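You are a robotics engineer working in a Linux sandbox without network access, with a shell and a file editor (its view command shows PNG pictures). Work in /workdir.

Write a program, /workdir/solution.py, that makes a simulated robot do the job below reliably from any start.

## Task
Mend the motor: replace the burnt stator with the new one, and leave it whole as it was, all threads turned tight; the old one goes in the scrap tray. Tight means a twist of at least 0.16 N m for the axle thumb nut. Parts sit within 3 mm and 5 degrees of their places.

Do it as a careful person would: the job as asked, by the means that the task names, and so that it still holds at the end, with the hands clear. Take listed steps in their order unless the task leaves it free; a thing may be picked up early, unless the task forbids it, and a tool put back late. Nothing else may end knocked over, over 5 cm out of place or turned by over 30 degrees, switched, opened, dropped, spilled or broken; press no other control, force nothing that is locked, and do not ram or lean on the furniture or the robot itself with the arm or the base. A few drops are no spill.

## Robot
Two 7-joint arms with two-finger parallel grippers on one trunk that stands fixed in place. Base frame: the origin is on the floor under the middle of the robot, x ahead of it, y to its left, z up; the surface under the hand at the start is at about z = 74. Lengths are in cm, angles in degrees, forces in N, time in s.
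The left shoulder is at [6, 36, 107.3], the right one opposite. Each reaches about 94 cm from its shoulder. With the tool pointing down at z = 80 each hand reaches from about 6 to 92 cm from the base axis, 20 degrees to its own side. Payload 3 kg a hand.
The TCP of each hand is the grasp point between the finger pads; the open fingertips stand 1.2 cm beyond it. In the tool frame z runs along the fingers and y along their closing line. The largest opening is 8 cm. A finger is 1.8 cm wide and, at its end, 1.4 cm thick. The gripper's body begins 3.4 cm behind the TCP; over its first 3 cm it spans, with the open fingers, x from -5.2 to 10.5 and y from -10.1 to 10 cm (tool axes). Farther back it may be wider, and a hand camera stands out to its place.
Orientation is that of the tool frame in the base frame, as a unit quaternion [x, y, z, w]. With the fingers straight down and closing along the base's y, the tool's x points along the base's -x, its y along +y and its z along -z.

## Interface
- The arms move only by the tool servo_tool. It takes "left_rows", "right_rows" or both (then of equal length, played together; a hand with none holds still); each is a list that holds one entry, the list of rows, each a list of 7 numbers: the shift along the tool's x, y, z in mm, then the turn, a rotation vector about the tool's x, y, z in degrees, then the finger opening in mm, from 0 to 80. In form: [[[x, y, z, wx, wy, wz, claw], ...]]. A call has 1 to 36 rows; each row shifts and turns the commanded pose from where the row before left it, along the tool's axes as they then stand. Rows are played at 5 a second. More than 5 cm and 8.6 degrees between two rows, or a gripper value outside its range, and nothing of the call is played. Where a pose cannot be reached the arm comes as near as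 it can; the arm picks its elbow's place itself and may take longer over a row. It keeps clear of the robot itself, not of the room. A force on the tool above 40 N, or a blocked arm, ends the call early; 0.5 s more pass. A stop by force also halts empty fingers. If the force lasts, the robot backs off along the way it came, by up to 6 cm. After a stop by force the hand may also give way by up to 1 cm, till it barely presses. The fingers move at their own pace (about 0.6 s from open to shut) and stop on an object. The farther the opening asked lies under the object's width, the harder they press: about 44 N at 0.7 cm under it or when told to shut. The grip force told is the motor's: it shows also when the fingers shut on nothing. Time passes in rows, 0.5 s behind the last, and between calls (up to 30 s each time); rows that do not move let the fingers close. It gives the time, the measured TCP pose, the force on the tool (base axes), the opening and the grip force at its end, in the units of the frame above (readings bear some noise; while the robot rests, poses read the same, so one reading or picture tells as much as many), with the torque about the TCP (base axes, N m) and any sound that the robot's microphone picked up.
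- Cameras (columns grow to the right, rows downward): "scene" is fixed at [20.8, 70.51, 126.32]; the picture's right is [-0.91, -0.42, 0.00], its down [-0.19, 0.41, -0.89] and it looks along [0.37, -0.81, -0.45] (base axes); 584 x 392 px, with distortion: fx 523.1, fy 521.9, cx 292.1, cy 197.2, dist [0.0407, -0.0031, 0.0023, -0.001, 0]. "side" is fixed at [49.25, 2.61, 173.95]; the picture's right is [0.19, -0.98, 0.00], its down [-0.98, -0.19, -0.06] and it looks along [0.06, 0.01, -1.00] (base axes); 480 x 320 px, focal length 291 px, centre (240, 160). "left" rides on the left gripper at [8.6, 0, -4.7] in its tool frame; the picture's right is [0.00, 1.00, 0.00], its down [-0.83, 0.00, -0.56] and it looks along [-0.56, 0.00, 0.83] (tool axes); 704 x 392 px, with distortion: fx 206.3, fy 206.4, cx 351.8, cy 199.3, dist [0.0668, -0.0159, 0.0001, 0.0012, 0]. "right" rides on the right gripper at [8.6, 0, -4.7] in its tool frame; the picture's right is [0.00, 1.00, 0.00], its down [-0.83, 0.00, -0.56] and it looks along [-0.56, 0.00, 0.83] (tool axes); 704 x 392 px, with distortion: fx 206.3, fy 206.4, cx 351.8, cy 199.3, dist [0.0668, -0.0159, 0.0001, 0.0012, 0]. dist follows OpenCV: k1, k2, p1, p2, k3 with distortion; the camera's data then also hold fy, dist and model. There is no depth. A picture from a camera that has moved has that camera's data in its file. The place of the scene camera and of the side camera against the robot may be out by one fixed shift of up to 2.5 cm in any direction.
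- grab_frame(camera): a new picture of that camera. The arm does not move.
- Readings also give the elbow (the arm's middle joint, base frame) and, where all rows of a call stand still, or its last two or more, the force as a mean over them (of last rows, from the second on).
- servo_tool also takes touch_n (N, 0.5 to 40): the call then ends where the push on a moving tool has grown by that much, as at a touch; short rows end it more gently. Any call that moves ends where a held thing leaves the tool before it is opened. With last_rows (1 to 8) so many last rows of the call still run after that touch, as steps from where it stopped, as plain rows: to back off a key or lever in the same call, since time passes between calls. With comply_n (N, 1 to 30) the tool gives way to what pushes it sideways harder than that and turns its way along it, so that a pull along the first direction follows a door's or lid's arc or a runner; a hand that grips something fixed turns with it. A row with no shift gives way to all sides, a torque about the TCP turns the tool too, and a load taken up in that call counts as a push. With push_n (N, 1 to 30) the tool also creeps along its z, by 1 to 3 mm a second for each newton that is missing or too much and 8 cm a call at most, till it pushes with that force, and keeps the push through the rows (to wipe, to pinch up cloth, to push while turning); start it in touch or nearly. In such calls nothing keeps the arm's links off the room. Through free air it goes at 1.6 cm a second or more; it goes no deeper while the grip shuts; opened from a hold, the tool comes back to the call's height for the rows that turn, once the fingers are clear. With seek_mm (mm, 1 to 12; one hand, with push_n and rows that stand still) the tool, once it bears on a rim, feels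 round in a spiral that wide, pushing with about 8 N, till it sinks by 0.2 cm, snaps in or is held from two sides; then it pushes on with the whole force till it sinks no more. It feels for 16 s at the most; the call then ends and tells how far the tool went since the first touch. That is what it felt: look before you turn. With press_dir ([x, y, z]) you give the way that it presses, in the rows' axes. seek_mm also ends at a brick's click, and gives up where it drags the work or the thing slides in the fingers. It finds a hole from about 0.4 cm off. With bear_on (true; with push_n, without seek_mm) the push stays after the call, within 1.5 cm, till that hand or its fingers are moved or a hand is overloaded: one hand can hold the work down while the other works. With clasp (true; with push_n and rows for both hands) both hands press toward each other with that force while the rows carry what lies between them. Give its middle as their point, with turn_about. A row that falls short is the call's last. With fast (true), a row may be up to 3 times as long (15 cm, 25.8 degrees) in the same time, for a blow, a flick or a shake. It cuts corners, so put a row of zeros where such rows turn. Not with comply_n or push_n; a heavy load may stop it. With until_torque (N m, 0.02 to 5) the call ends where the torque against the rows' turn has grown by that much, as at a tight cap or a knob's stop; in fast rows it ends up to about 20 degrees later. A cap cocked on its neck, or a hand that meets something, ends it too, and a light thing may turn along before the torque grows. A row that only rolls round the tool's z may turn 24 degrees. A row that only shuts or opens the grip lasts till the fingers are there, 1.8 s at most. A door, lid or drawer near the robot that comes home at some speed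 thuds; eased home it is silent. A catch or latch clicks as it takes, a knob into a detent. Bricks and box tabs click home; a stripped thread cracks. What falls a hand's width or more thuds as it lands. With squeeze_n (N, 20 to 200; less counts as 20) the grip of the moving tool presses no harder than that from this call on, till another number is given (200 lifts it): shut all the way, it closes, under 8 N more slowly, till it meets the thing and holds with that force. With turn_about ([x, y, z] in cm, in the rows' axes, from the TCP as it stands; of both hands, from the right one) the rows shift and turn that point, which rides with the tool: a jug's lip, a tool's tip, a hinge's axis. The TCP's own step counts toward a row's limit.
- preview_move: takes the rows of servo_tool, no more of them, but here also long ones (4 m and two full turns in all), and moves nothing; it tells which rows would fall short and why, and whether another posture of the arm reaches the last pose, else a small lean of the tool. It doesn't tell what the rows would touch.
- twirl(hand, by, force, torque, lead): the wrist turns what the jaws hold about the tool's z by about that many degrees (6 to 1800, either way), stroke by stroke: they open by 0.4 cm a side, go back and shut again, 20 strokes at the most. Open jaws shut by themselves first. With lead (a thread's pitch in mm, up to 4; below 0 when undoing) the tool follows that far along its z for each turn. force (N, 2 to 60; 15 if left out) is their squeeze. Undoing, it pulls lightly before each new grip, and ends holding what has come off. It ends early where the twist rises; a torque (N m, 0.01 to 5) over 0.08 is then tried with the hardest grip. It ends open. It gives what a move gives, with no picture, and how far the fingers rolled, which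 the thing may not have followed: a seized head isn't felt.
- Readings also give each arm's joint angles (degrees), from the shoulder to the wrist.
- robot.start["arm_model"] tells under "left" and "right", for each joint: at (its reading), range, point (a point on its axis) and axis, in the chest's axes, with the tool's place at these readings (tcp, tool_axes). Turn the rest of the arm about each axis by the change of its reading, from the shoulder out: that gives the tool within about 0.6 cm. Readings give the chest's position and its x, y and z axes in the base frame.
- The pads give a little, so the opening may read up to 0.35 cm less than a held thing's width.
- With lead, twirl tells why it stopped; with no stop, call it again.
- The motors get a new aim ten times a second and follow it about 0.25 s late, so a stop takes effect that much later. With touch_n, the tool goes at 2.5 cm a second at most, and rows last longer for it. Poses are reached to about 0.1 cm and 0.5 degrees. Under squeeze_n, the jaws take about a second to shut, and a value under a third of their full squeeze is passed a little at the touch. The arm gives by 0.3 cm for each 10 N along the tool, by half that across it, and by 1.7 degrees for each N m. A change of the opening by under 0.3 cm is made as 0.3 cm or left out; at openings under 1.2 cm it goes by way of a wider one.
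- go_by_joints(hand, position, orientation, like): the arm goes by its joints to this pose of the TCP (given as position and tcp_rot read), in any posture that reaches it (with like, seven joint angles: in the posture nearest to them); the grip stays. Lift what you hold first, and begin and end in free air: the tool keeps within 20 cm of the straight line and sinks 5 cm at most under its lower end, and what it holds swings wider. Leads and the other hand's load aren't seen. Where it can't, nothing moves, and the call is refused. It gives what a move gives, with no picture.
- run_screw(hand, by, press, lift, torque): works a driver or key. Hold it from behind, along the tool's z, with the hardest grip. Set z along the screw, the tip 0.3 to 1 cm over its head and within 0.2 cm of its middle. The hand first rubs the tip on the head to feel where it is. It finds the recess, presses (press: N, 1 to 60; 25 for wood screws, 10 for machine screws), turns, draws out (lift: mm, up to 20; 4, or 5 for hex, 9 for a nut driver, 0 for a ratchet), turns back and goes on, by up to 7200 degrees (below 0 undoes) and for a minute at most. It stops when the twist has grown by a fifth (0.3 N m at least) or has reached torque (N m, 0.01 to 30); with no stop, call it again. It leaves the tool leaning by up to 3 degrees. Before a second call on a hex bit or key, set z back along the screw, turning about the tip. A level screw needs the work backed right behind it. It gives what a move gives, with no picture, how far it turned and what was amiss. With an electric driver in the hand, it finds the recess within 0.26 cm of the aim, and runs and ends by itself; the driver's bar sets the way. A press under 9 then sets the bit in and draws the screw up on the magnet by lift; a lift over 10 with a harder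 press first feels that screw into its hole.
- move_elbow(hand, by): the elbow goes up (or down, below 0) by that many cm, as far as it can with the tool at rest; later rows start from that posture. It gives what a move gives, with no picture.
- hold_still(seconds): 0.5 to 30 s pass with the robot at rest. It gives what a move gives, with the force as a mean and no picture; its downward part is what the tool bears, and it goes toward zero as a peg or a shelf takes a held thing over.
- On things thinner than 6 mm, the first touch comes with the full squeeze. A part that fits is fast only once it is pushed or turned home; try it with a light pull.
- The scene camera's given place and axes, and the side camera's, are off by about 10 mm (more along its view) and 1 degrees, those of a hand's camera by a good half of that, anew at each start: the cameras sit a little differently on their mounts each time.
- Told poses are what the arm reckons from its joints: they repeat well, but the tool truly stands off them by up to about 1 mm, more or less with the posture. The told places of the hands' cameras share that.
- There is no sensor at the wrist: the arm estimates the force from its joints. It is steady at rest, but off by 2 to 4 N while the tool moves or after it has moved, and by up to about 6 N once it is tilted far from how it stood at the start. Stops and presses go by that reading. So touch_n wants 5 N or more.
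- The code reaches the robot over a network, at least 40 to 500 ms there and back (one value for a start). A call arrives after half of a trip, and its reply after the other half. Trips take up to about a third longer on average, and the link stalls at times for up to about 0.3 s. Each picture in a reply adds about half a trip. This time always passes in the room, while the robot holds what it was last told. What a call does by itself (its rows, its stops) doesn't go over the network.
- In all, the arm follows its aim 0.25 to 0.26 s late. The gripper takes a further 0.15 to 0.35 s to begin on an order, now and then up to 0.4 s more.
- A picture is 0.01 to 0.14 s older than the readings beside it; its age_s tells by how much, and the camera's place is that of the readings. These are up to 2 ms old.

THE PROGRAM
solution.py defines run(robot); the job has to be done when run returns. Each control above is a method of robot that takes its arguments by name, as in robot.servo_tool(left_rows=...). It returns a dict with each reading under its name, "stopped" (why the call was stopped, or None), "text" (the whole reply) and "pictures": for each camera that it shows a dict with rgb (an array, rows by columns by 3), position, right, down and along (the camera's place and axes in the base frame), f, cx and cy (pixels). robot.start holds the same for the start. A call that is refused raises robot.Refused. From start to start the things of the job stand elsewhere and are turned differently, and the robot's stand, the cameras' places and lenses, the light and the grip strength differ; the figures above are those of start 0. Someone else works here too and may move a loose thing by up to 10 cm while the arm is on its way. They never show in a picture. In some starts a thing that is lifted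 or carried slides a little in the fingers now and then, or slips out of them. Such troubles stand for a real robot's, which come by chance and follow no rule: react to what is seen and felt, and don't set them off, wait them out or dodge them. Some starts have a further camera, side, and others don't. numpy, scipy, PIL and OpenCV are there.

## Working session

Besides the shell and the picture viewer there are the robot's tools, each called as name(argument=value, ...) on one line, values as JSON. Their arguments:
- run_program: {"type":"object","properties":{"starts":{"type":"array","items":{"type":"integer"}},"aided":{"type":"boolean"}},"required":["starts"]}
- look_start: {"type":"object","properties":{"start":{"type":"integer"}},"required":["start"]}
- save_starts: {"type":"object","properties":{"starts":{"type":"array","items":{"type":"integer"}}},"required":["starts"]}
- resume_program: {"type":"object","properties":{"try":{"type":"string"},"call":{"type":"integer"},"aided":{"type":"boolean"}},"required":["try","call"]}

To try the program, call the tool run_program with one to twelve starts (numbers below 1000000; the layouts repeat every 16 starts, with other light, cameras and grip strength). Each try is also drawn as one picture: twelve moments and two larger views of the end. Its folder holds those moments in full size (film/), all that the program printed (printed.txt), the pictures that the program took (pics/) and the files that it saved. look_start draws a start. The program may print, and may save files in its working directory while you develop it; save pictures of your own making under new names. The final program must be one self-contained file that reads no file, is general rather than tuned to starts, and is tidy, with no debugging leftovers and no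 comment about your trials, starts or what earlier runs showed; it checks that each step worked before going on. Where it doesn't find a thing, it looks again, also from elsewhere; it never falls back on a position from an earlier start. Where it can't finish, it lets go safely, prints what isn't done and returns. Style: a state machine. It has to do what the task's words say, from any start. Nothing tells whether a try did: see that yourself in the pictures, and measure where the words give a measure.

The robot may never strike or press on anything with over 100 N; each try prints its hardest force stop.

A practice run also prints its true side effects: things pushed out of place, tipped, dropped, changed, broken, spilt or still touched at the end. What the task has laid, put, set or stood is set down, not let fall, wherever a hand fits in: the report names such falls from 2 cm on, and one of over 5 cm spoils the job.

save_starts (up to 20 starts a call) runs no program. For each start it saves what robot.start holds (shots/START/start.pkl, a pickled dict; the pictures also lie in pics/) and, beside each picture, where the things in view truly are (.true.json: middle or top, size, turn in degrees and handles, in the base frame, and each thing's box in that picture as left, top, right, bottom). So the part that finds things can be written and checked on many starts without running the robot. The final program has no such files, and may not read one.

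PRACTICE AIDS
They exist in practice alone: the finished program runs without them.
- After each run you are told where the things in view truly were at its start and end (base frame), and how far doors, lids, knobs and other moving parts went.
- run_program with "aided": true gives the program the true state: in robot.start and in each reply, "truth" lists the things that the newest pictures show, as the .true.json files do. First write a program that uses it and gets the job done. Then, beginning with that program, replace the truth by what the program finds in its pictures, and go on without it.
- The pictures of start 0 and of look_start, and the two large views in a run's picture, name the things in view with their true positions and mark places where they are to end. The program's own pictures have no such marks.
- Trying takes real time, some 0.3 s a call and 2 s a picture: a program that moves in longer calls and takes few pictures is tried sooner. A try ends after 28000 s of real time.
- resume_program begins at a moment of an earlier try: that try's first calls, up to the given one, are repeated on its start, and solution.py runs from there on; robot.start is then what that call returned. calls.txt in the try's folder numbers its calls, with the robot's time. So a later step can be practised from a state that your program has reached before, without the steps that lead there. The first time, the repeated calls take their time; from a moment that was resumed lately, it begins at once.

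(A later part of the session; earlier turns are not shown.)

```bash
cd /workdir; cp -r src tmp/src_040; sed -n 420,860p solution.py
```

```text
    return np.mean([sum(weight * view.sample(colour, frame.outward(points)).mean()
                        for colour, weight, points in marks) for view in views])


def search(views, marks, middle, reach, step, yaws=(0.0,), hidden=(), count=1):
    """The places on a level grid round `middle` where the marks match best: (score, frame)."""
    cells = round(reach / step)
    rim = int(max(np.hypot(*points[:, :2].T).max() for _, _, points in marks) / step) + 2
    axis = np.arange(-cells - rim, cells + rim + 1) * step
    grid = np.stack(np.meshgrid(axis, axis, [0.0], indexing="ij"), axis=-1)[:, :, 0] + middle
    masks = [view.clear_of(hidden) for view in views]
    rise = step if step > 0.4 else 0.05

    @lru_cache(None)
    def pixels(level):
        return [view.project(grid + (0, 0, level * rise)) for view in views]

    @lru_cache(None)
    def layer(colour, level):
        seen = sum(pick(mask, at) for mask, at in zip(masks, pixels(level)))
        shown = sum(pick(view.colours[colour] * mask, at) for view, mask, at in zip(views, masks, pixels(level)))
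        return shown / np.maximum(seen, (len(views) + 1) / 2)

    size = 2 * cells + 1
    best, best_yaw = np.full((size, size), -1.0), np.zeros((size, size))
    for yaw in yaws:
        score = np.zeros((size, size), np.float32)
        for colour, weight, points in marks:
            for i, j, level in np.round(Frame.at(0, 0, 0, yaw).outward(points) / (step, step, rise)).astype(int):
                score += weight / len(points) * layer(colour, level)[rim + i:rim + i + size, rim + j:rim + j + size]
        best_yaw[score > best] = yaw
        best = np.maximum(best, score)
    found = []
    for _ in range(count):
        i, j = np.unravel_index(best.argmax(), best.shape)
        found.append((best[i, j], Frame.at(*grid[rim + i, rim + j], best_yaw[i, j])))
        cv2.circle(best, (int(j), int(i)), max(2, rim // 2), -1.0, -1)
    return found


def fit(views, outline, frame, spread, radii, mount_spread=FIXED):
    """Move a frame, and the mount that the views share, till the outline lies on the pictures' edges.

    The spreads tell how far each may be out, in shift and turn. Gives the frame and the share of
    the outline that has found its edge.
    """
    spreads = np.array([*spread, *mount_spread], float)
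    free, mount = spreads > 0, views[0].mount
    moved = np.zeros(6)

    def misses(view, points, pixels, normals):
        return ((view.project(points) - pixels) * normals).sum(axis=1)

    for radius in radii:
        found = []
        for view in views:
            edges = outline(frame.inward(view.camera.origin))
            local, tangents = (np.vstack([edge[k] for edge in edges]) for k in (0, 1))
            changes = np.vstack([np.tile(edge[2], (len(edge[0]), 1)) for edge in edges])
            found.append((view, local, *view.find_edges(
                frame.outward(local), tangents @ frame.axes.T, changes, radius)))
        for _ in range(3 if free.any() else 0):
            stiffness = np.diag((0.25 * radius / spreads[free]) ** 2)
            pull = stiffness @ np.r_[moved, mount][free]
            for view, local, pixels, normals, weight, _ in found:
                points, camera = frame.outward(local), view.camera
                miss = misses(view, points, pixels, normals)
                slope = np.stack([misses(view, points + 1e-3 * e, pixels, normals) - miss for e in np.eye(3)], 1) * 1e3
                rows = np.c_[slope, np.radians(np.cross(points - frame.origin, slope)), -slope @ camera.axes,
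                             -np.radians(np.cross(points - camera.origin, slope)) @ camera.axes][:, free]
                weight = weight / (1 + (miss / (0.2 * radius)) ** 2)
                stiffness = stiffness + rows.T @ (rows * weight[:, None])
                pull = pull + rows.T @ (weight * miss)
            change = np.zeros(12)
            change[free] = -np.linalg.solve(stiffness, pull)
            frame = Frame(frame.origin + change[:3], turned(change[3:6]) @ frame.axes)
            moved += change[:6]
            mount += change[6:]
    hits = sum(((np.abs(misses(view, frame.outward(local), pixels, normals)) < 0.9) & (weight > 0.1)).sum()
               for view, local, pixels, normals, weight, _ in found)
    return frame, hits / max(20, sum(inside.sum() for *_, inside in found))


def round_profile(view, colour, frame, radii, height):
    """A colour, degree by degree round a frame's axis."""
    return np.mean([view.sample(colour, frame.outward(arc(r, height, 360, -0.5, 359.5)[0])) for r in radii], axis=0)


def phase(profile, count):
    """The angle of the first of `count` evenly spaced peaks."""
    return np.degrees(np.angle(profile @ np.exp(1j * count * np.radians(np.arange(360))))) / count


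def with_turn(view, part, frame):
    """The frame turned onto the bell's spokes, or onto the stator's marked tooth; None without a mark."""
    turn = 0.0
    if part.period == 60:
        turn = phase(round_profile(view, "red", frame, (1.5, 1.7, 1.9, 2.1), 1.9), 6)
    elif part.period == 360:
        radii = (1.4, 1.55, 1.7, 1.85, 2.0)
        yellow = round_profile(view, "yellow", frame, radii, 1.42)
        yellow = np.mean([np.roll(yellow, k) for k in range(-3, 4)], axis=0)
        if yellow.max() < 0.35:
            return None
        mark = yellow.argmax()
        tooth = phase(-np.minimum(round_profile(view, "light", frame, radii, 1.3), 0.5), 12) + 15
        turn = mark + wrap(tooth - mark, 30)
    return frame @ Frame.at(0, 0, 0, turn)


def fit_tumbled(views, part, place):
    """The frame of a part that lies at a place in any attitude, and the share of its outline that fits."""
    starts = [Frame.at(*place, *attitude) @ Frame.at(0, 0, -depth * part.height)
              for attitude, depth in product(ATTITUDES, (0.4, 0.9))]
    radii = (25, 16, 9, 5, 3) if part.radius > 2 else (14, 10, 7, 5, 3)
    rough = [fit(views, part.outline, start, TUMBLING, radii) for start in starts]
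    rough.sort(key=lambda result: -result[1])
    fine = [fit(views, part.outline, frame, TUMBLING, (3, 2, 1.5)) for frame, _ in rough[:10]]
    frame, share = max(fine, key=lambda result: result[1])
    if not part.underside:
        up, down = sorted((frame, frame @ part.flip), key=lambda frame: frame.tilt)
        frame = with_turn(max(views, key=lambda view: up.inward(view.camera.origin)[2]), part, up) or down
    return frame, share


# ---------------------------------------------------------------- the arms

DOWN = Frame((0, 0, 0), np.diag([-1.0, 1.0, -1.0]))
UP = np.array([0, 0, 1.0, 0, 0])
FINGERTIP = 1.27
GRIP = 1.4                                  # height of the TCP over the underside of a small part
LEAN_RANGE = (-28, 48)                      # between these the hand keeps off the table
WRIST_BACK, WRIST_SIDE, ARM_LENGTH = 20.7, 8.8, 71.9
REST, STRETCHED = (31, 0, 0.5), (64, 0, 0.5)    # places in free air, from the shoulder
KEEP_OFF = 27.0                             # how far a hand stays from where the other one rests
# Boxes in the tool frame, as (x, y, z) spans; a finger's y counts from the face of its pad.
FINGER = (((-0.9, 0.9), (0.0, 1.45), (-0.9, FINGERTIP)), ((-0.9, 0.9), (0.3, 2.0), (-1.6, -0.9)),
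          ((-0.9, 0.9), (0.8, 2.7), (-3.4, -1.6)))
HAND = (((-2.0, 2.0), (-9.7, 9.7), (-5.8, -3.35)), ((-3.0, 3.0), (-10.2, 10.2), (-10.0, -5.8)),
        ((-5.2, -2.5), (-1.9, 1.9), (-9.0, -4.4)), ((8.2, 10.3), (-1.6, 1.6), (-5.8, -4.8)),
        ((6.8, 11.2), (-1.6, 1.6), (-9.0, -5.8)), ((-4.4, 4.4), (-10.0, 10.0), (-15.0, -11.0)),
        ((-5.0, 5.0), (-5.0, 5.0), (-25.0, -21.0)))


def tool_frame(pose):
    return Frame.at(*pose) @ DOWN


def tip_depth(lean):
    """How far the fingers reach below the TCP."""
    return FINGERTIP * np.cos(np.radians(lean)) + 0.9 * np.sin(np.radians(abs(lean)))


def release_lean(held):
    """The lean at which a hand lays its part down, and the tilt that the part then has.

    A part that is too far over to be righted in one go is stood on its rim first.
    """
    up = held.axes[:, 2]
    upright = np.degrees(np.arctan2(up[0], -up[2]))
    lean = np.clip(upright, *LEAN_RANGE)
    if abs(upright - lean) > 40:
        lean = np.clip(upright - 90 * np.sign(upright), *LEAN_RANGE)
    return lean, upright - lean


def placing(part, held, place, yaw):
    """The pose of a hand that rests its part on a place."""
    lean, _ = release_lean(held)
    load = (tool_frame((0, 0, 0, yaw, lean)) @ held).outward(part.skin())
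    depth = max(-load[:, 2].min(), tip_depth(lean))
    return np.array([*(place[:2] - load[:, :2].mean(axis=0)), place[2] + depth, yaw, lean])


def skin(boxes):
    """Points all over the faces of boxes."""
    points = []
    for spans in boxes:
        axes = [np.linspace(low, high, int(np.ceil((high - low) / 0.8)) + 1) for low, high in spans]
        grid = np.stack(np.meshgrid(*axes, indexing="ij"), axis=-1).reshape(-1, 3)
        points.append(grid[(np.isclose(grid, grid.min(axis=0)) | np.isclose(grid, grid.max(axis=0))).any(axis=1)])
    return np.vstack(points)


FINGER_SKIN, HAND_SKIN = skin(FINGER), skin(HAND)


def finger_skins(opening):
    return [(FINGER_SKIN + (0, opening / 2, 0)) * (1, side, 1) for side in (1, -1)]


class Arm:
    """One arm with its hand and camera. It keeps track of the pose that the rows have commanded."""

    def __init__(self, robot, side):
        self.robot, self.side = robot, side
        self.outwards = 1 if side == "left" else -1
        self.reading = robot.start
        model = robot.start["arm_model"][side]
        self.shoulder = np.add(robot.start["chest position"], model["point"][1])
        self.rest, self.stretched = (np.array([*(self.shoulder + place), 0, 0]) for place in (REST, STRETCHED))
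        self.roll_range = model["range"][6]
        self.roll_sense = np.sign(model["axis"][6][2])
        self.aim = self.tool
        self.pose = np.array([*self.aim.origin, (self.aim @ DOWN).yaw, 0.0])
        self.roll_zero = self.read("joint angles")[6] - self.roll_sense * (self.pose[3] - self.bearing(self.pose))
        self.opening = min(self.gap, 8.0)
        self.mount = np.zeros(6)
        self.bias = None        # how far this arm reckons the stand off its known place; None till calibrated
        self.held = None        # the frame of the part in the hand, in the tool frame

    def read(self, name):
        return self.reading[f"{self.side}_{name}"]

    @property
    def tool(self):
        return Frame(self.read("position"), Rotation.from_quat(self.read("tcp_rot")).as_matrix())

    @property
    def gap(self):
        return self.read("finger_gap")

    def bearing(self, place):
        return np.degrees(np.arctan2(place[1] - self.shoulder[1], place[0] - self.shoulder[0]))

    def roll_at(self, pose):
        return self.roll_zero + self.roll_sense * (pose[3] - self.bearing(pose))

    def stretch(self, pose):
        """How far the wrist is from the shoulder at a pose."""
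        tool = tool_frame(pose)
        along = tool.axes[:, 2]
        out = tool.origin - WRIST_BACK * along - self.shoulder
        across = out - (out @ along) * along
        return np.linalg.norm(out - WRIST_SIDE * across / np.linalg.norm(across))

    def reaches(self, pose, margin=1.0):
        low, high = self.roll_range
        return (25 < self.stretch(pose) < ARM_LENGTH - margin and low + 12 < self.roll_at(pose) < high - 12
                and apart(pose, self.rest[:2] * (1, -1)) > KEEP_OFF)

    def within_reach(self, pose):
        """The pose, drawn in toward the shoulder as far as needed."""
        pose = np.array(pose, float)
        while self.stretch(pose) > ARM_LENGTH - 0.3:
            pose[:2] += 0.005 * (self.shoulder[:2] - pose[:2])
        return pose

    def look(self):
        picture = self.robot.grab_frame(camera=self.side)["pictures"][self.side]
        return View(picture, self.mount, [self.tool.outward(points) for points in finger_skins(self.gap)])

    def rows_through(self, poses):
        rows = []
        for pose in poses:
            step = self.aim.inverse() @ tool_frame(pose)
            shift = np.round(step.origin * 10, 1)
            turn = np.round(Rotation.from_matrix(step.axes).as_rotvec(degrees=True), 1)
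            if abs(turn[2]) > 8.2:
                turn[:2] = 0
            self.aim = self.aim @ Frame(shift / 10, turned(turn))
            self.pose = np.array(pose, float)
            rows.append([*shift.tolist(), *turn.tolist(), 10.0 * self.opening])
        return rows

    def rows_to(self, pose, step=3.5):
        change = np.asarray(pose, float) - self.pose
        count = int(max(np.linalg.norm(change[:3]) / step, np.linalg.norm(change[3:]) / 7.5) + 0.999) or 1
        return self.rows_through([self.pose + change * k / count for k in range(1, count + 1)])

    def rows_round(self, pivot, turn, rise=0.0):
        """Rows that roll the upright hand about a vertical line."""
        count = int(np.ceil(abs(turn) / 22.5)) or 1
        start, arm = self.pose, self.pose[:2] - pivot[:2]
        return self.rows_through([
            (*(pivot[:2] + turned((0, 0, turn * share))[:2, :2] @ arm), start[2] + rise * share,
             start[3] + turn * share, 0.0) for share in np.arange(1, count + 1) / count])

    def rows_grip(self, opening):
        self.opening = float(np.clip(opening, 0, 8))
        return self.rows_rest(1)

    def rows_rest(self, count):
        return [[0.0] * 6 + [10.0 * self.opening]] * count

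    def send(self, rows, bearing=False, **options):
        """Play rows; False if they were stopped. `bearing`: the hand ends in touch with something fixed."""
        for first in range(0, len(rows), 36):
            try:
                self.reading = self.robot.servo_tool(**{f"{self.side}_rows": [rows[first:first + 36]]}, **options)
            except self.robot.Refused:
                self.take_reading_as_aim()
                raise
            if self.reading["stopped"]:
                self.take_reading_as_aim()
                if "left the tool" in self.reading["stopped"]:
                    raise Trouble("it slipped from the fingers")
                return False
        if not bearing:
            error = self.aim.inverse() @ self.tool
            if np.linalg.norm(error.origin) > 0.6:
                self.take_reading_as_aim()
                raise OutOfReach("the arm fell short of its pose")
            self.aim = self.aim @ Frame(error.origin / 2, turned(Rotation.from_matrix(error.axes).as_rotvec(True) / 2))
        return True

    def take_reading_as_aim(self):
        self.aim = self.tool
        yaw, lean, _ = Rotation.from_matrix((self.aim @ DOWN).axes).as_euler("ZYX", degrees=True)
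        about = self.bearing(self.aim.origin) + self.roll_sense * (self.read("joint angles")[6] - self.roll_zero)
        self.pose = np.array([*self.aim.origin, about + wrap(yaw - about), lean])

    def move(self, pose, step=3.5):
        if not self.send(self.rows_to(pose, step) + self.rows_rest(1)):
            raise Trouble("the hand met something on its way")

    def settle(self, pose):
        """Go to a pose as exactly as the arm can."""
        for _ in range(4):
            self.move(pose, 1.0)
            if apart(self.tool.origin, pose) < 0.035:
                return

    def feel(self, pose, force, step=0.4, bearing=False):
        """Go slowly to a pose; False if the hand is held up twice on the way."""
        return any(self.send(self.rows_to(pose, step), bearing, touch_n=force) for _ in range(2))

    def grip(self, opening, bearing=False):
        self.send(self.rows_grip(opening), bearing)

    def seek(self):
        """Feel round for the way down. A stop by touch ends it, since that leaves the hand barely pressing."""
        if self.send(self.rows_rest(8), bearing=True, push_n=8, seek_mm=4):
            self.take_reading_as_aim()
            self.send(self.rows_to(self.pose - UP, 0.1), bearing=True, touch_n=5)

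    def press(self, force):
        """Push down in small steps till the work gives way or the push has reached a force."""
        before = self.tool.origin[2]
        for step in (0.3, 0.3, *[0.12] * 12):
            if (not self.send(self.rows_to(self.pose - step * UP, 0.15), bearing=True)
                    or self.tool.origin[2] < before - 0.1 or self.read("wrist_force")[2] > force):
                break

    def ease_off(self):
        """Stop pushing down, so that the hand does not drop when its fingers open."""
        self.send(self.rows_to(self.pose + max(0.0, self.tool.origin[2] - self.pose[2]) * UP), bearing=True)

    @property
    def is_wound_up(self):
        """Whether the shoulder has twisted so far that it would soon meet its stop."""
        return abs(self.read("joint angles")[0]) > 85

    def unwind(self):
        """Take the plain posture for the present pose, which has to lie straight ahead of the shoulder."""
        like = list(self.read("joint angles"))
        like[:3], like[4], like[6] = (0.0, 20.0, 0.0), 0.0, float(self.roll_at(self.pose))
        self.reading = self.robot.go_by_joints(
            hand=self.side, position=self.read("position"), orientation=self.read("tcp_rot"), like=like)
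        self.take_reading_as_aim()

    def tuck_elbow(self):
        """Raise an elbow that has drifted sideways, where walls may be."""
        elbow = np.array(self.read("elbow"))
        if apart(elbow, self.shoulder) * abs(np.sin(np.radians(self.bearing(elbow) - self.bearing(self.pose)))) > 14:
            self.reading = self.robot.move_elbow(hand=self.side, by=10)
            self.take_reading_as_aim()


# ---------------------------------------------------------------- the bench

class Solid:
    """A block, given by its middle and half sizes; with `rounding`, its upright edges are rounded."""

    def __init__(self, frame, middle, half, rounding=0.0):
        self.frame = frame @ Frame.at(*middle)
        self.half, self.rounding = np.array(half, float), rounding
        self.top = self.frame.origin[2] + np.abs(self.frame.axes[2]) @ self.half

    @classmethod
    def cylinder(cls, frame, radius, low, high):
        return cls(frame, (0, 0, (low + high) / 2), (radius, radius, (high - low) / 2), radius)

    def distance(self, points):
        over = np.abs(self.frame.inward(points)) - self.half
        flat = over[:, :2] + self.rounding
        side = np.hypot(*np.maximum(flat, 0).T) + np.minimum(flat.max(axis=1), 0) - self.rounding
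        return np.hypot(np.maximum(side, 0), np.maximum(over[:, 2], 0)) + np.minimum(np.maximum(side, over[:, 2]), 0)


class Bench:
    """Where the things on the table are, and how much room they leave."""

    def __init__(self):
        self.stand = self.tray = self.leaflet = None
        self.parts = make_parts()
        self.overviews = []
        self.clutter = []       # solids that were felt but not seen

    @property
    def table(self):
        return self.stand.origin[2]

    def on_axle(self, height, yaw=0.0):
        return Frame.at(*self.stand.origin[:2], self.table + height, yaw)

    def is_on_axle(self, part):
        return part.frame is not None and part.frame.tilt < 0.1 and apart(part.frame.origin, self.stand.origin) < 0.5

    def is_askew(self, part):
        """Whether a part neither sits on the axle nor lies flat."""
        place = part.frame.origin
        return not self.is_on_axle(part) and (part.frame.tilt > 0.1 or abs(place[2] - self.floor(place)) > 0.1)

    def stack(self):
        """The parts on the axle, from the bottom up."""
        return sorted(filter(self.is_on_axle, self.parts), key=lambda part: part.frame.origin[2] + part.height)

    def is_seated(self, part):
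        turn = wrap(part.frame.yaw - self.stand.yaw - part.home) if part.period == 360 else 0.0
        return self.is_on_axle(part) and abs(part.frame.origin[2] - self.table - part.seat) < 0.2 and abs(turn) < 4

    def in_tray(self, place, margin=0.0):
        return (np.abs(self.tray.inward(place)[..., :2]) < np.array(TRAY[:2]) - margin).all(axis=-1)

    def is_scrapped(self, part):
        """Whether a part lies in the tray, in any attitude."""
        if part.frame is None:
            return False
        middle = part.frame.outward((0, 0, part.height / 2))
        return self.in_tray(middle, TRAY_WALL + 0.5) and middle[2] < self.table + TRAY[2] + 0.2

    def floor(self, place):
        """The height of the level surface under a place."""
        if (np.abs(self.stand.inward(place)[:2]) < PLATE[:2]).all():
            return self.table + PLATE[2]
        return self.table + (TRAY_FLOOR if self.in_tray(place) else 0.0)

    def hidden(self, part=None):
        """What must not be taken for a part: the leaflet with its pictures, and the tray if it has the same colour."""
        face = list(product(np.linspace(-LEAFLET_HALF, LEAFLET_HALF, 22), np.linspace(0.8, LEAFLET_LENGTH, 16)))
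```

```bash
cd /workdir; sed -n 860,1280p solution.py
```

```text
        face = list(product(np.linspace(-LEAFLET_HALF, LEAFLET_HALF, 22), np.linspace(0.8, LEAFLET_LENGTH, 16)))
        bodies = [] if self.leaflet is None else [self.leaflet.outward(on_leaflet(face))]
        if part is not None and part.tint == "red":
            rim = border(rectangle(*TRAY[:2]), 0.2, 1.0)
            bodies.append(self.tray.outward(np.vstack([raised(rim, 0), raised(rim, TRAY[2])])))
        return bodies

    def backdrop(self):
        """The leaflet's board: the only thing that stands as high as a hand at the axle."""
        if self.leaflet is None:
            return []
        board = self.leaflet @ Frame.at(0, 0, 0, 0, 90 - LEAFLET_SLOPE)
        return [Solid(board, (6, 0, LEAFLET_LENGTH / 2), (6.2, LEAFLET_HALF + 0.3, LEAFLET_LENGTH / 2))]

    def solids(self, but=None):
        stand, (x, y, z), wall = self.stand, TRAY, TRAY_WALL / 2
        solids = [Solid(stand, (0, 0, PLATE[2] - 2), (*PLATE[:2], 2)),
                  Solid(stand, (0, 1.6, 2.0), (1.3, 7.8, 2.0)),
                  *(Solid(stand, (0, place, CLAMP[2] / 2), (*CLAMP[:2], CLAMP[2] / 2)) for place in CLAMP_PLACES),
                  Solid.cylinder(stand, 2.5, 3.6, 4.8), Solid.cylinder(stand, 0.9, 4.8, 6.0),
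                  Solid.cylinder(stand, 0.45, 6.0, AXLE_TOP)]
        for side in (1, -1):
            solids += [Solid(self.tray, (side * (x - wall), 0, z / 2), (wall, y, z / 2)),
                       Solid(self.tray, (0, side * (y - wall), z / 2), (x, wall, z / 2))]
        solids += [Solid.cylinder(part.frame, part.radius, 0, part.height)
                   for part in self.parts if part is not but and part.frame is not None]
        return solids + self.backdrop() + self.clutter

    def room(self, solids, pose, opening, load=None):
        """How far the hand keeps from the solids, up to 3 cm.

        On its way (with a load, which may be empty) all count; else not those that lie under the fingers.
        """
        tool = tool_frame(pose)
        body = tool.outward(HAND_SKIN)
        ends = tool.outward(np.vstack(finger_skins(opening) + ([] if load is None else [load])))
        points, lowest = np.vstack([body, ends]), ends[:, 2].min()
        room = min(3.0, body[:, 2].min() - self.table)
        for solid in solids:
            near = body if load is None and solid.top < lowest - 0.05 else points
            near = near[near[:, 2] < solid.top + room]
            if len(near):
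                room = min(room, solid.distance(near).min())
        return room

    def roomiest(self, options, solids):
        """The cheapest of (cost, pose, opening, ...) once a lack of room is priced in; None if all are too tight."""
        best, lowest = None, np.inf
        for option in sorted(options, key=lambda option: option[0]):
            cost, pose, opening = option[:3]
            if cost >= lowest:
                break
            for rise in (0, 1.5, 3, 4.5, 6.5, 9):
                room = self.room(solids, pose + rise * UP, opening)
                cost = max(cost, option[0] + 3 / min(room, 1.2) - 2.5) if room > 0.12 else np.inf
                if cost >= lowest:
                    break
            else:
                best, lowest = option[1:], cost
        return best

    def table_share(self, views, places, offsets):
        """For each place, the share of the points round it that one of the views shows as table top."""
        points = raised(np.atleast_2d(places)[:, :2], self.table)[:, None] + offsets
        shown = [pick(view.colours["table"] * view.clear_of(self.hidden()), view.project(points)) for view in views]
        return (np.max(shown, axis=0) > 0.5).mean(axis=1)

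    def is_bare_table(self, places, radius):
        return self.table_share(self.overviews, places, np.vstack([ring(radius, 0), ring(radius / 2, 0, 8)])) > 0.9

    def can_lie(self, part, frame):
        """Whether a part can lie so: on the axle, or else resting on something and not inside anything."""
        points, solids = frame.outward(part.skin()), self.solids(but=part)
        middle = points.mean(axis=0, keepdims=True)
        if apart(middle[0], self.stand.origin) < 0.8 and middle[0, 2] > self.table + part.seat:
            return True
        gap = min(points[:, 2].min() - self.table, *(solid.distance(points).min() for solid in solids))
        return abs(gap) < 0.85 and all(solid.distance(middle)[0] > 0 for solid in solids)

    def confirm(self, part, views, guess, spread):
        """Lay a part's outline on the pictures near a guess: (how sure, its frame), or (0, None)."""
        frame, share = fit(views, part.outline, guess, spread, CLOSING_IN)
        colour = match(views, part.marks, frame)
        likely = (share > part.least_share or spread is FIXED) and colour > 0.42 and self.can_lie(part, frame)
        frame = with_turn(views[0], part, frame) if likely else None
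        return (0.0, None) if frame is None else (share + colour, frame)

    def spot(self, part, views, middle, reach):
        """The frame of a part that lies flat, or sits on the axle, within reach of a place; else None."""
        yaw = self.stand.yaw + part.home if part.frame is None else part.frame.yaw
        guesses = []
        for floor in self.table + np.array([0.0, TRAY_FLOOR, PLATE[2]]):
            for score, frame in search(views, part.marks, np.array([*middle[:2], floor]), reach, 0.2, (yaw,),
                                       self.hidden(), 3):
                if score > 0.35 and abs(self.floor(frame.origin) - floor) < 0.05:
                    guesses.append((frame, SLIDING))
        if apart(middle, self.stand.origin) < reach:
            frames = [self.on_axle(part.seat + rise, yaw) for rise in np.arange(0, part.play + 0.05, 0.1)]
            best = max(frames, key=lambda frame: match(views, part.marks, frame))
            guesses.append((best, ON_AXLE if part.play else FIXED))
        results = [self.confirm(part, views, *guess) for guess in guesses]
        return max(results, key=lambda result: result[0], default=(0.0, None))[1]

    def patches(self, part, views, colour, middle, reach):
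        """Places at any height where the views agree on a patch of the part's size: (score, place, in the open).

        A patch is in the open where no known thing is near enough to account for it.
        """
        solids, hidden, near = self.solids(but=part), self.hidden(part), part.radius + 1.5
        for height in np.arange(0.5, part.radius + 0.5 if colour == "detail" else AXLE_TOP + 1, 0.4):
            level = np.array([*middle[:2], self.table + height])
            for score, frame in search(views, part.blot(colour), level, reach, 0.3, hidden=hidden, count=5):
                place = frame.origin
                gap = min(solid.distance(place[None])[0] for solid in solids)
                rests = part.height / 4 < min(height, gap) < part.radius + 0.5 or apart(place, self.stand.origin) < 0.6
                if score < 0.15 or not rests or colour == "detail" and gap <= near:
                    continue
                if gap <= near or self.in_tray(place) or self.table_share(views, place, ring(near, 0)) > 0.7:
                    yield score, place, gap > near

    def suspects(self, part, views, middle, reach):
        """The places where the part may be, best first. In the open a patch counts more and may have any colour."""
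        found = [(score + bonus * in_the_open - apart(place, middle) / 100, place)
                 for colour, bonus in ((part.tint, 0.25), ("detail", 0.05))
                 for score, place, in_the_open in self.patches(part, views, colour, middle, reach) if score > 0.2]
        return [place for _, place in sorted(found, key=lambda suspect: -suspect[0])]

    def identify(self, part, views, place):
        """From close views of a place, the frame of the part, however it lies there; None if it is not there.

        An outline that fits very well makes up for a faint colour, and steel may mirror the table.
        """
        square = frame = self.spot(part, views, place, 2)
        colours, best = (part.tint, "detail") if part.tint == "steel" else (part.tint,), 0.0
        patches = [(tint, middle) for colour in colours
                   for tint, middle, _ in self.patches(part, views, colour, place, 1.5)
                   if tint > part.least_tint - 0.1 and abs(middle[2] - place[2]) < 2]
        for tint, middle in sorted(patches, key=lambda patch: -patch[0])[:3]:
            tumbled, share = fit_tumbled(views, part, middle)
            spare = share - max(part.least_share, 0.45)
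            if share > best and spare > 0 and tint + spare / 2 > part.least_tint and self.can_lie(part, tumbled):
                frame, best = tumbled, share
            if best > 0.75:
                break
        if square is None:
            return frame
        differs = frame.tilt > 10 or abs(frame.origin[2] - square.origin[2]) > 0.35
        return frame if differs and best > 0.65 else square

    def spot_tray(self, views, middle, reach):
        """Look for the tray near a place, and keep its frame if it is there."""
        (score, guess), = search(views, TRAY_MARKS, np.array([*middle[:2], self.table]), reach, 0.5,
                                 range(-90, 90, 5), self.hidden())
        frame, share = max((fit(views, tray_outline, start, SLIDING_TURNING, (20, 12, 6, 3))
                            for start in (guess, self.tray)), key=lambda result: result[1])
        if score > 0.4:
            self.tray = frame if share > 0.3 else guess
        return score > 0.4


# ---------------------------------------------------------------- the job

HOVER = 4.2             # a hand waits this far over a grasp or a set-down: above all loose things
CLEARANCE = 1.3         # room kept on the way from place to place
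SAG = 0.75              # how far a part may have slid down between the fingers
LEANS = range(-30, 50, 3)
SLACKS = ((1.0, 0.0), (0.6, 1.5), (0.35, 4.0))      # gap beside each open finger, and its cost
SURVEYS = ((48, 20), (58, 16), (38, 24), (50, 32))
LOOKOUTS = ((0, 0), (-20, 0), (0, -22), (0, 22), (-20, -22), (-20, 22), (12, -30), (12, 30), (-34, 0))
NUT_SHUT, NUT_OPEN = 2.0, 3.7
NUT_REST = 8.62         # height at which the nut rests on the start of the thread
NUT_TWIST = 0.16        # N m
NUT_FLAT = 0.0104       # m: the lever with which the nut's corners prise the fingers apart
MOST_TURNS = 11
MOST_STEPS, MOST_SETBACKS, MOST_SEARCHES = 150, 14, 2


class Job:
    """The state machine. Each state does one step, checks it, and returns the next state."""

    def __init__(self, robot):
        self.robot = robot
        self.arms = [Arm(robot, side) for side in ("left", "right")]
        self.bench = Bench()
        self.burnt, *self.rebuilt = self.bench.parts
        self.nut = self.rebuilt[-1]
        self.main = None        # the arm that works at the axle
        self.arm = None         # the arm that is out over the table
        self.part = None        # the part being dealt with
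        self.last_seen = None   # where to begin looking for it
        self.just_found = None  # the part that was looked at closely since the last grasp
        self.misses = []        # the grasps tried in vain since the last one that held
        self.vain_searches = 0
        self.tight = self.inspected = False

    def work(self):
        state, setbacks = self.survey, 0
        for _ in range(MOST_STEPS):
            try:
                state = state()
            except (Trouble, self.robot.Refused) as trouble:
                print(f"Setback in '{state.__name__}' ({self.part.name if self.part else 'stand'}): {trouble}")
                setbacks += 1
                state = self.recover if self.main else self.survey
            if state is None:
                return
            if setbacks > MOST_SETBACKS:
                break
        self.give_up()

    # ------------------------------------------------------------ states

    def survey(self):
        """Find the leaflet, the stand and the tray roughly, from high up."""
        bench, middle = self.bench, np.array([72.0, 0.0, TABLE_ABOUT])
        for x, y in SURVEYS:
            for arm in self.arms:
                arm.move((x, y * arm.outwards, TABLE_ABOUT + 34, 0, 0))
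            bench.overviews = views = [arm.look() for arm in self.arms]
            (score, leaflet), = search(views, LEAFLET_MARKS, middle, 50, 0.5, range(-60, 61, 3))
            bench.leaflet = leaflet if score > 0.36 else bench.leaflet
            (score, stand), = search(views, MOTOR_MARKS, middle, 50, 0.5, range(-90, 90, 4), bench.hidden())
            bench.stand = stand if score > 0.35 else bench.stand
            (score, tray), = search(views, TRAY_MARKS, middle, 50, 0.5, range(-90, 90, 5), bench.hidden())
            bench.tray = tray if score > 0.43 else bench.tray
            if None not in (bench.leaflet, bench.stand, bench.tray):
                break
        if None in (bench.stand, bench.tray):
            raise Trouble("the stand or the tray is not to be seen")
        return self.measure

    def measure(self):
        """Measure the stand by sight and touch, with the arm that is nearer to it."""
        bench = self.bench
        arm = min(self.arms, key=lambda arm: apart(arm.shoulder, bench.stand.origin))
        self.switch_to(arm)
        bench.stand, views = self.calibrate()
        views.append(self.look_from(bench.stand.origin, 12.5, 0))
        above = np.array([*bench.stand.origin, 0, 0]) + (self.nut.seat + self.nut.height + FINGERTIP) * UP
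        arm.grip(0)
        touched = not arm.feel(above - 1.5 * UP, 5, 0.1)
        rise = arm.tool.origin[2] - above[2]
        arm.send(arm.rows_to(arm.pose + 2 * UP) + arm.rows_grip(8))
        if not touched:
            raise Trouble("the nut is not where it was seen")
        bench.stand.origin[2] += rise
        bench.stand, share = fit(views, motor_outline, bench.stand, SLIDING_TURNING, (5, 3, 2, 1.5), MOUNT_SPREAD)
        if share < 0.55:
            raise Trouble("the stand's outline does not fit the pictures")
        if bench.leaflet is not None:
            (_, bench.leaflet), = search(views[:2], LEAFLET_MARKS, np.array([*bench.leaflet.origin[:2], bench.table]),
                                         3, 0.2, bench.leaflet.yaw + np.arange(-7, 8))
        bench.spot_tray(views[:2], bench.tray.origin, 4)
        for part in (self.burnt, *self.rebuilt[1:]):
            part.frame = bench.on_axle(part.seat, bench.stand.yaw + part.home)
        (_, new), = search(views[:3], self.rebuilt[0].marks, bench.stand.origin, 40, 0.3, hidden=bench.hidden())
        self.main, self.last_seen, arm.bias = arm, new.origin, np.zeros(3)
        return self.choose

    def choose(self):
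        """Decide from where the parts are what comes next."""
        bench, stack = self.bench, self.bench.stack()
        missing = [part for part in bench.parts if part.frame is None]
        if missing:
            self.part = missing[0]
            return self.find
        askew = list(filter(bench.is_askew, self.rebuilt if bench.is_scrapped(self.burnt) else bench.parts))
        if askew:
            self.part = askew[0]
            return self.pick
        if stack != self.rebuilt[:len(stack)] or not all(bench.is_seated(p) or p is self.nut for p in stack):
            self.part = stack[-1]
            return self.unscrew if self.part is self.nut else self.pick
        if not bench.is_scrapped(self.burnt):
            self.part = self.burnt
            return self.pick
        if len(stack) < len(self.rebuilt):
            self.part = self.rebuilt[len(stack)]
            return self.pick
        if not self.tight:
            self.part = self.nut
            return self.screw_down
        return self.finish if self.inspected else self.inspect

    def find(self):
        """Look round one place after another, and look closely at whatever might be the part."""
        bench, part, ruled_out = self.bench, self.part, []
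        for focus in (self.last_seen, *(bench.stand.origin + (x, y, 0) for x, y in LOOKOUTS)):
            suspects = bench.suspects(part, self.look_round(focus, 16), focus, 19)
            fresh = (place for place in suspects if all(np.linalg.norm(place - old) > 2 for old in ruled_out))
            for place in islice(fresh, 3):
                part.frame = bench.identify(part, self.look_round(place, place[2] - bench.table + 7), place)
                if part.frame is not None:
                    self.just_found = part
                    return self.choose
                ruled_out.append(place)
        print(f"The {part.name} is not to be found.")
        self.vain_searches += 1
        return self.find if self.vain_searches < MOST_SEARCHES else self.give_up

    def unscrew(self):
        """Turn the nut stroke by stroke till it follows a light pull."""
        arm, nut = self.use(self.main), self.nut
        self.tight = False
        low, high = self.stroke()
        self.go_round_nut(low)
        for _ in range(int(MOST_TURNS * 360 / (high - low))):
            self.turn_nut(high - low)
            if not self.nut_is_threaded():
                return self.lift()
            arm.send(arm.rows_grip(NUT_OPEN) + arm.rows_round(nut.frame.origin, low - high))
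        raise Trouble("it does not come off")

    def pick(self):
        """Take a part from the axle or from where it lies."""
        bench, part = self.bench, self.part
        just_found, self.just_found, self.inspected = part is self.just_found, None, False
        pose, opening, arm = self.plan_grasp()
        self.use(arm)
        self.misses.append(pose)
        if bench.is_on_axle(part):
            part.frame = Frame(part.frame.origin + arm.bias, part.frame.axes)
            pose = pose + (*arm.bias, 0, 0)
        self.travel(pose + HOVER * UP, opening)
        if not bench.is_on_axle(part) and not bench.is_askew(part):
            change = self.look_again(just_found)
            if change is None:
                self.misses.pop()
                return self.choose
            pose = pose + change
            arm.move(pose + HOVER * UP)
        if not arm.feel(pose, 8):
            raise Trouble("the fingers met something on the way down")
        arm.settle(pose)
        arm.grip(0 if bench.is_askew(part) else part.width - 0.8, bearing=True)
        self.check_grip()
        self.misses.clear()
        return self.lift()

    def carry(self):
        """Decide where the part in the hand goes."""
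        if self.destination(self.arm, self.arm.held) is None:
            return self.park
        return self.scrap if self.part is self.burnt else self.fit_on

    def park(self):
        """Lay the part on a free piece of the table."""
        pose, opening = self.plan_parking()
        square = (tool_frame(pose) @ self.arm.held).tilt < 8
        self.travel(pose + HOVER * UP)
        self.set_down(pose, opening)
        self.part.frame = self.bench.spot(self.part, [self.arm.look()], self.last_seen, 2) if square else None
        return self.choose

    def scrap(self):
        """Lay the burnt stator in the tray."""
        arm, bench = self.arm, self.bench
        pose, opening = self.destination(arm, arm.held)
        self.travel(pose + HOVER * UP)
        planned = bench.tray
        self.find_tray(arm.look())
        if apart(bench.tray.origin, planned.origin) > 0.5 or abs(wrap(bench.tray.yaw - planned.yaw, 180)) > 8:
            return self.carry
        self.travel(pose + HOVER * UP)
        self.set_down(pose, opening)
        self.check_scrap()
        return self.choose

    def fit_on(self):
        """Put the part over the axle and feel it down to its seat."""
        arm, bench, part = self.arm, self.bench, self.part
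        pose, opening = self.destination(arm, arm.held)
        self.travel(pose + (AXLE_TOP + CLEARANCE + 0.1 - part.seat) * UP)
        view = arm.look()
        if not self.measure_load(view) or self.destination(arm, arm.held) is None:
            return self.park
        stand, share = fit([view], stand_outline, bench.stand, SLIDING, (3, 2, 1.5))
        if share < 0.3 or apart(stand.origin, bench.stand.origin) > 0.3:
            stand = bench.stand
        turn = wrap(stand.yaw + part.home - (arm.aim @ arm.held).yaw) if part.period == 360 else 0.0
        rest = NUT_REST if part is self.nut else part.seat
        for tweak in (0, 2.5, -2.5):
            seated = placing(part, arm.held, stand.origin + (0, 0, rest), pose[3] + turn + tweak)
            arm.settle(seated + (part.seat + part.entry + 0.3 - rest) * UP)
            arm.feel(seated - 0.1 * UP, 6, 0.15, bearing=True)
            if arm.tool.origin[2] - seated[2] > 0.2:
                arm.seek()
            self.check_grip()
            if arm.tool.origin[2] - seated[2] < (0.2 if part is self.nut else SAG):
                break
        else:
            raise Trouble("it does not go over the axle")
        if part is self.nut:
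            return self.start_thread
        if part.push:
            arm.press(part.push)
        self.let_go(opening)
        part.frame = bench.spot(part, [arm.look()], bench.stand.origin, 1)
        return self.choose

    def start_thread(self):
        """Give the nut, which rests on the axle's tip, its first turn."""
        arm, nut = self.arm, self.nut
        nut.frame = self.bench.on_axle(NUT_REST, (arm.tool @ arm.held).yaw)
        self.turn_nut(self.turn_range()[0] - arm.pose[3], press=0.12)
        if not self.nut_is_threaded():
            raise Trouble("its thread does not take")
        arm.held = None
        arm.grip(NUT_OPEN, bearing=True)
        return self.choose

    def screw_down(self):
        """Run the nut down stroke by stroke, till it bears a measured twist."""
        arm, bench, nut = self.use(self.main), self.bench, self.nut
        turns = 0
        while not self.tight:
            if turns > MOST_TURNS:
                raise Trouble("it does not get tight")
            low, high = self.stroke()
            self.go_round_nut(high)
            free = self.turn_nut(low - high, press=0.08, until_torque=2.5 * NUT_TWIST)
```

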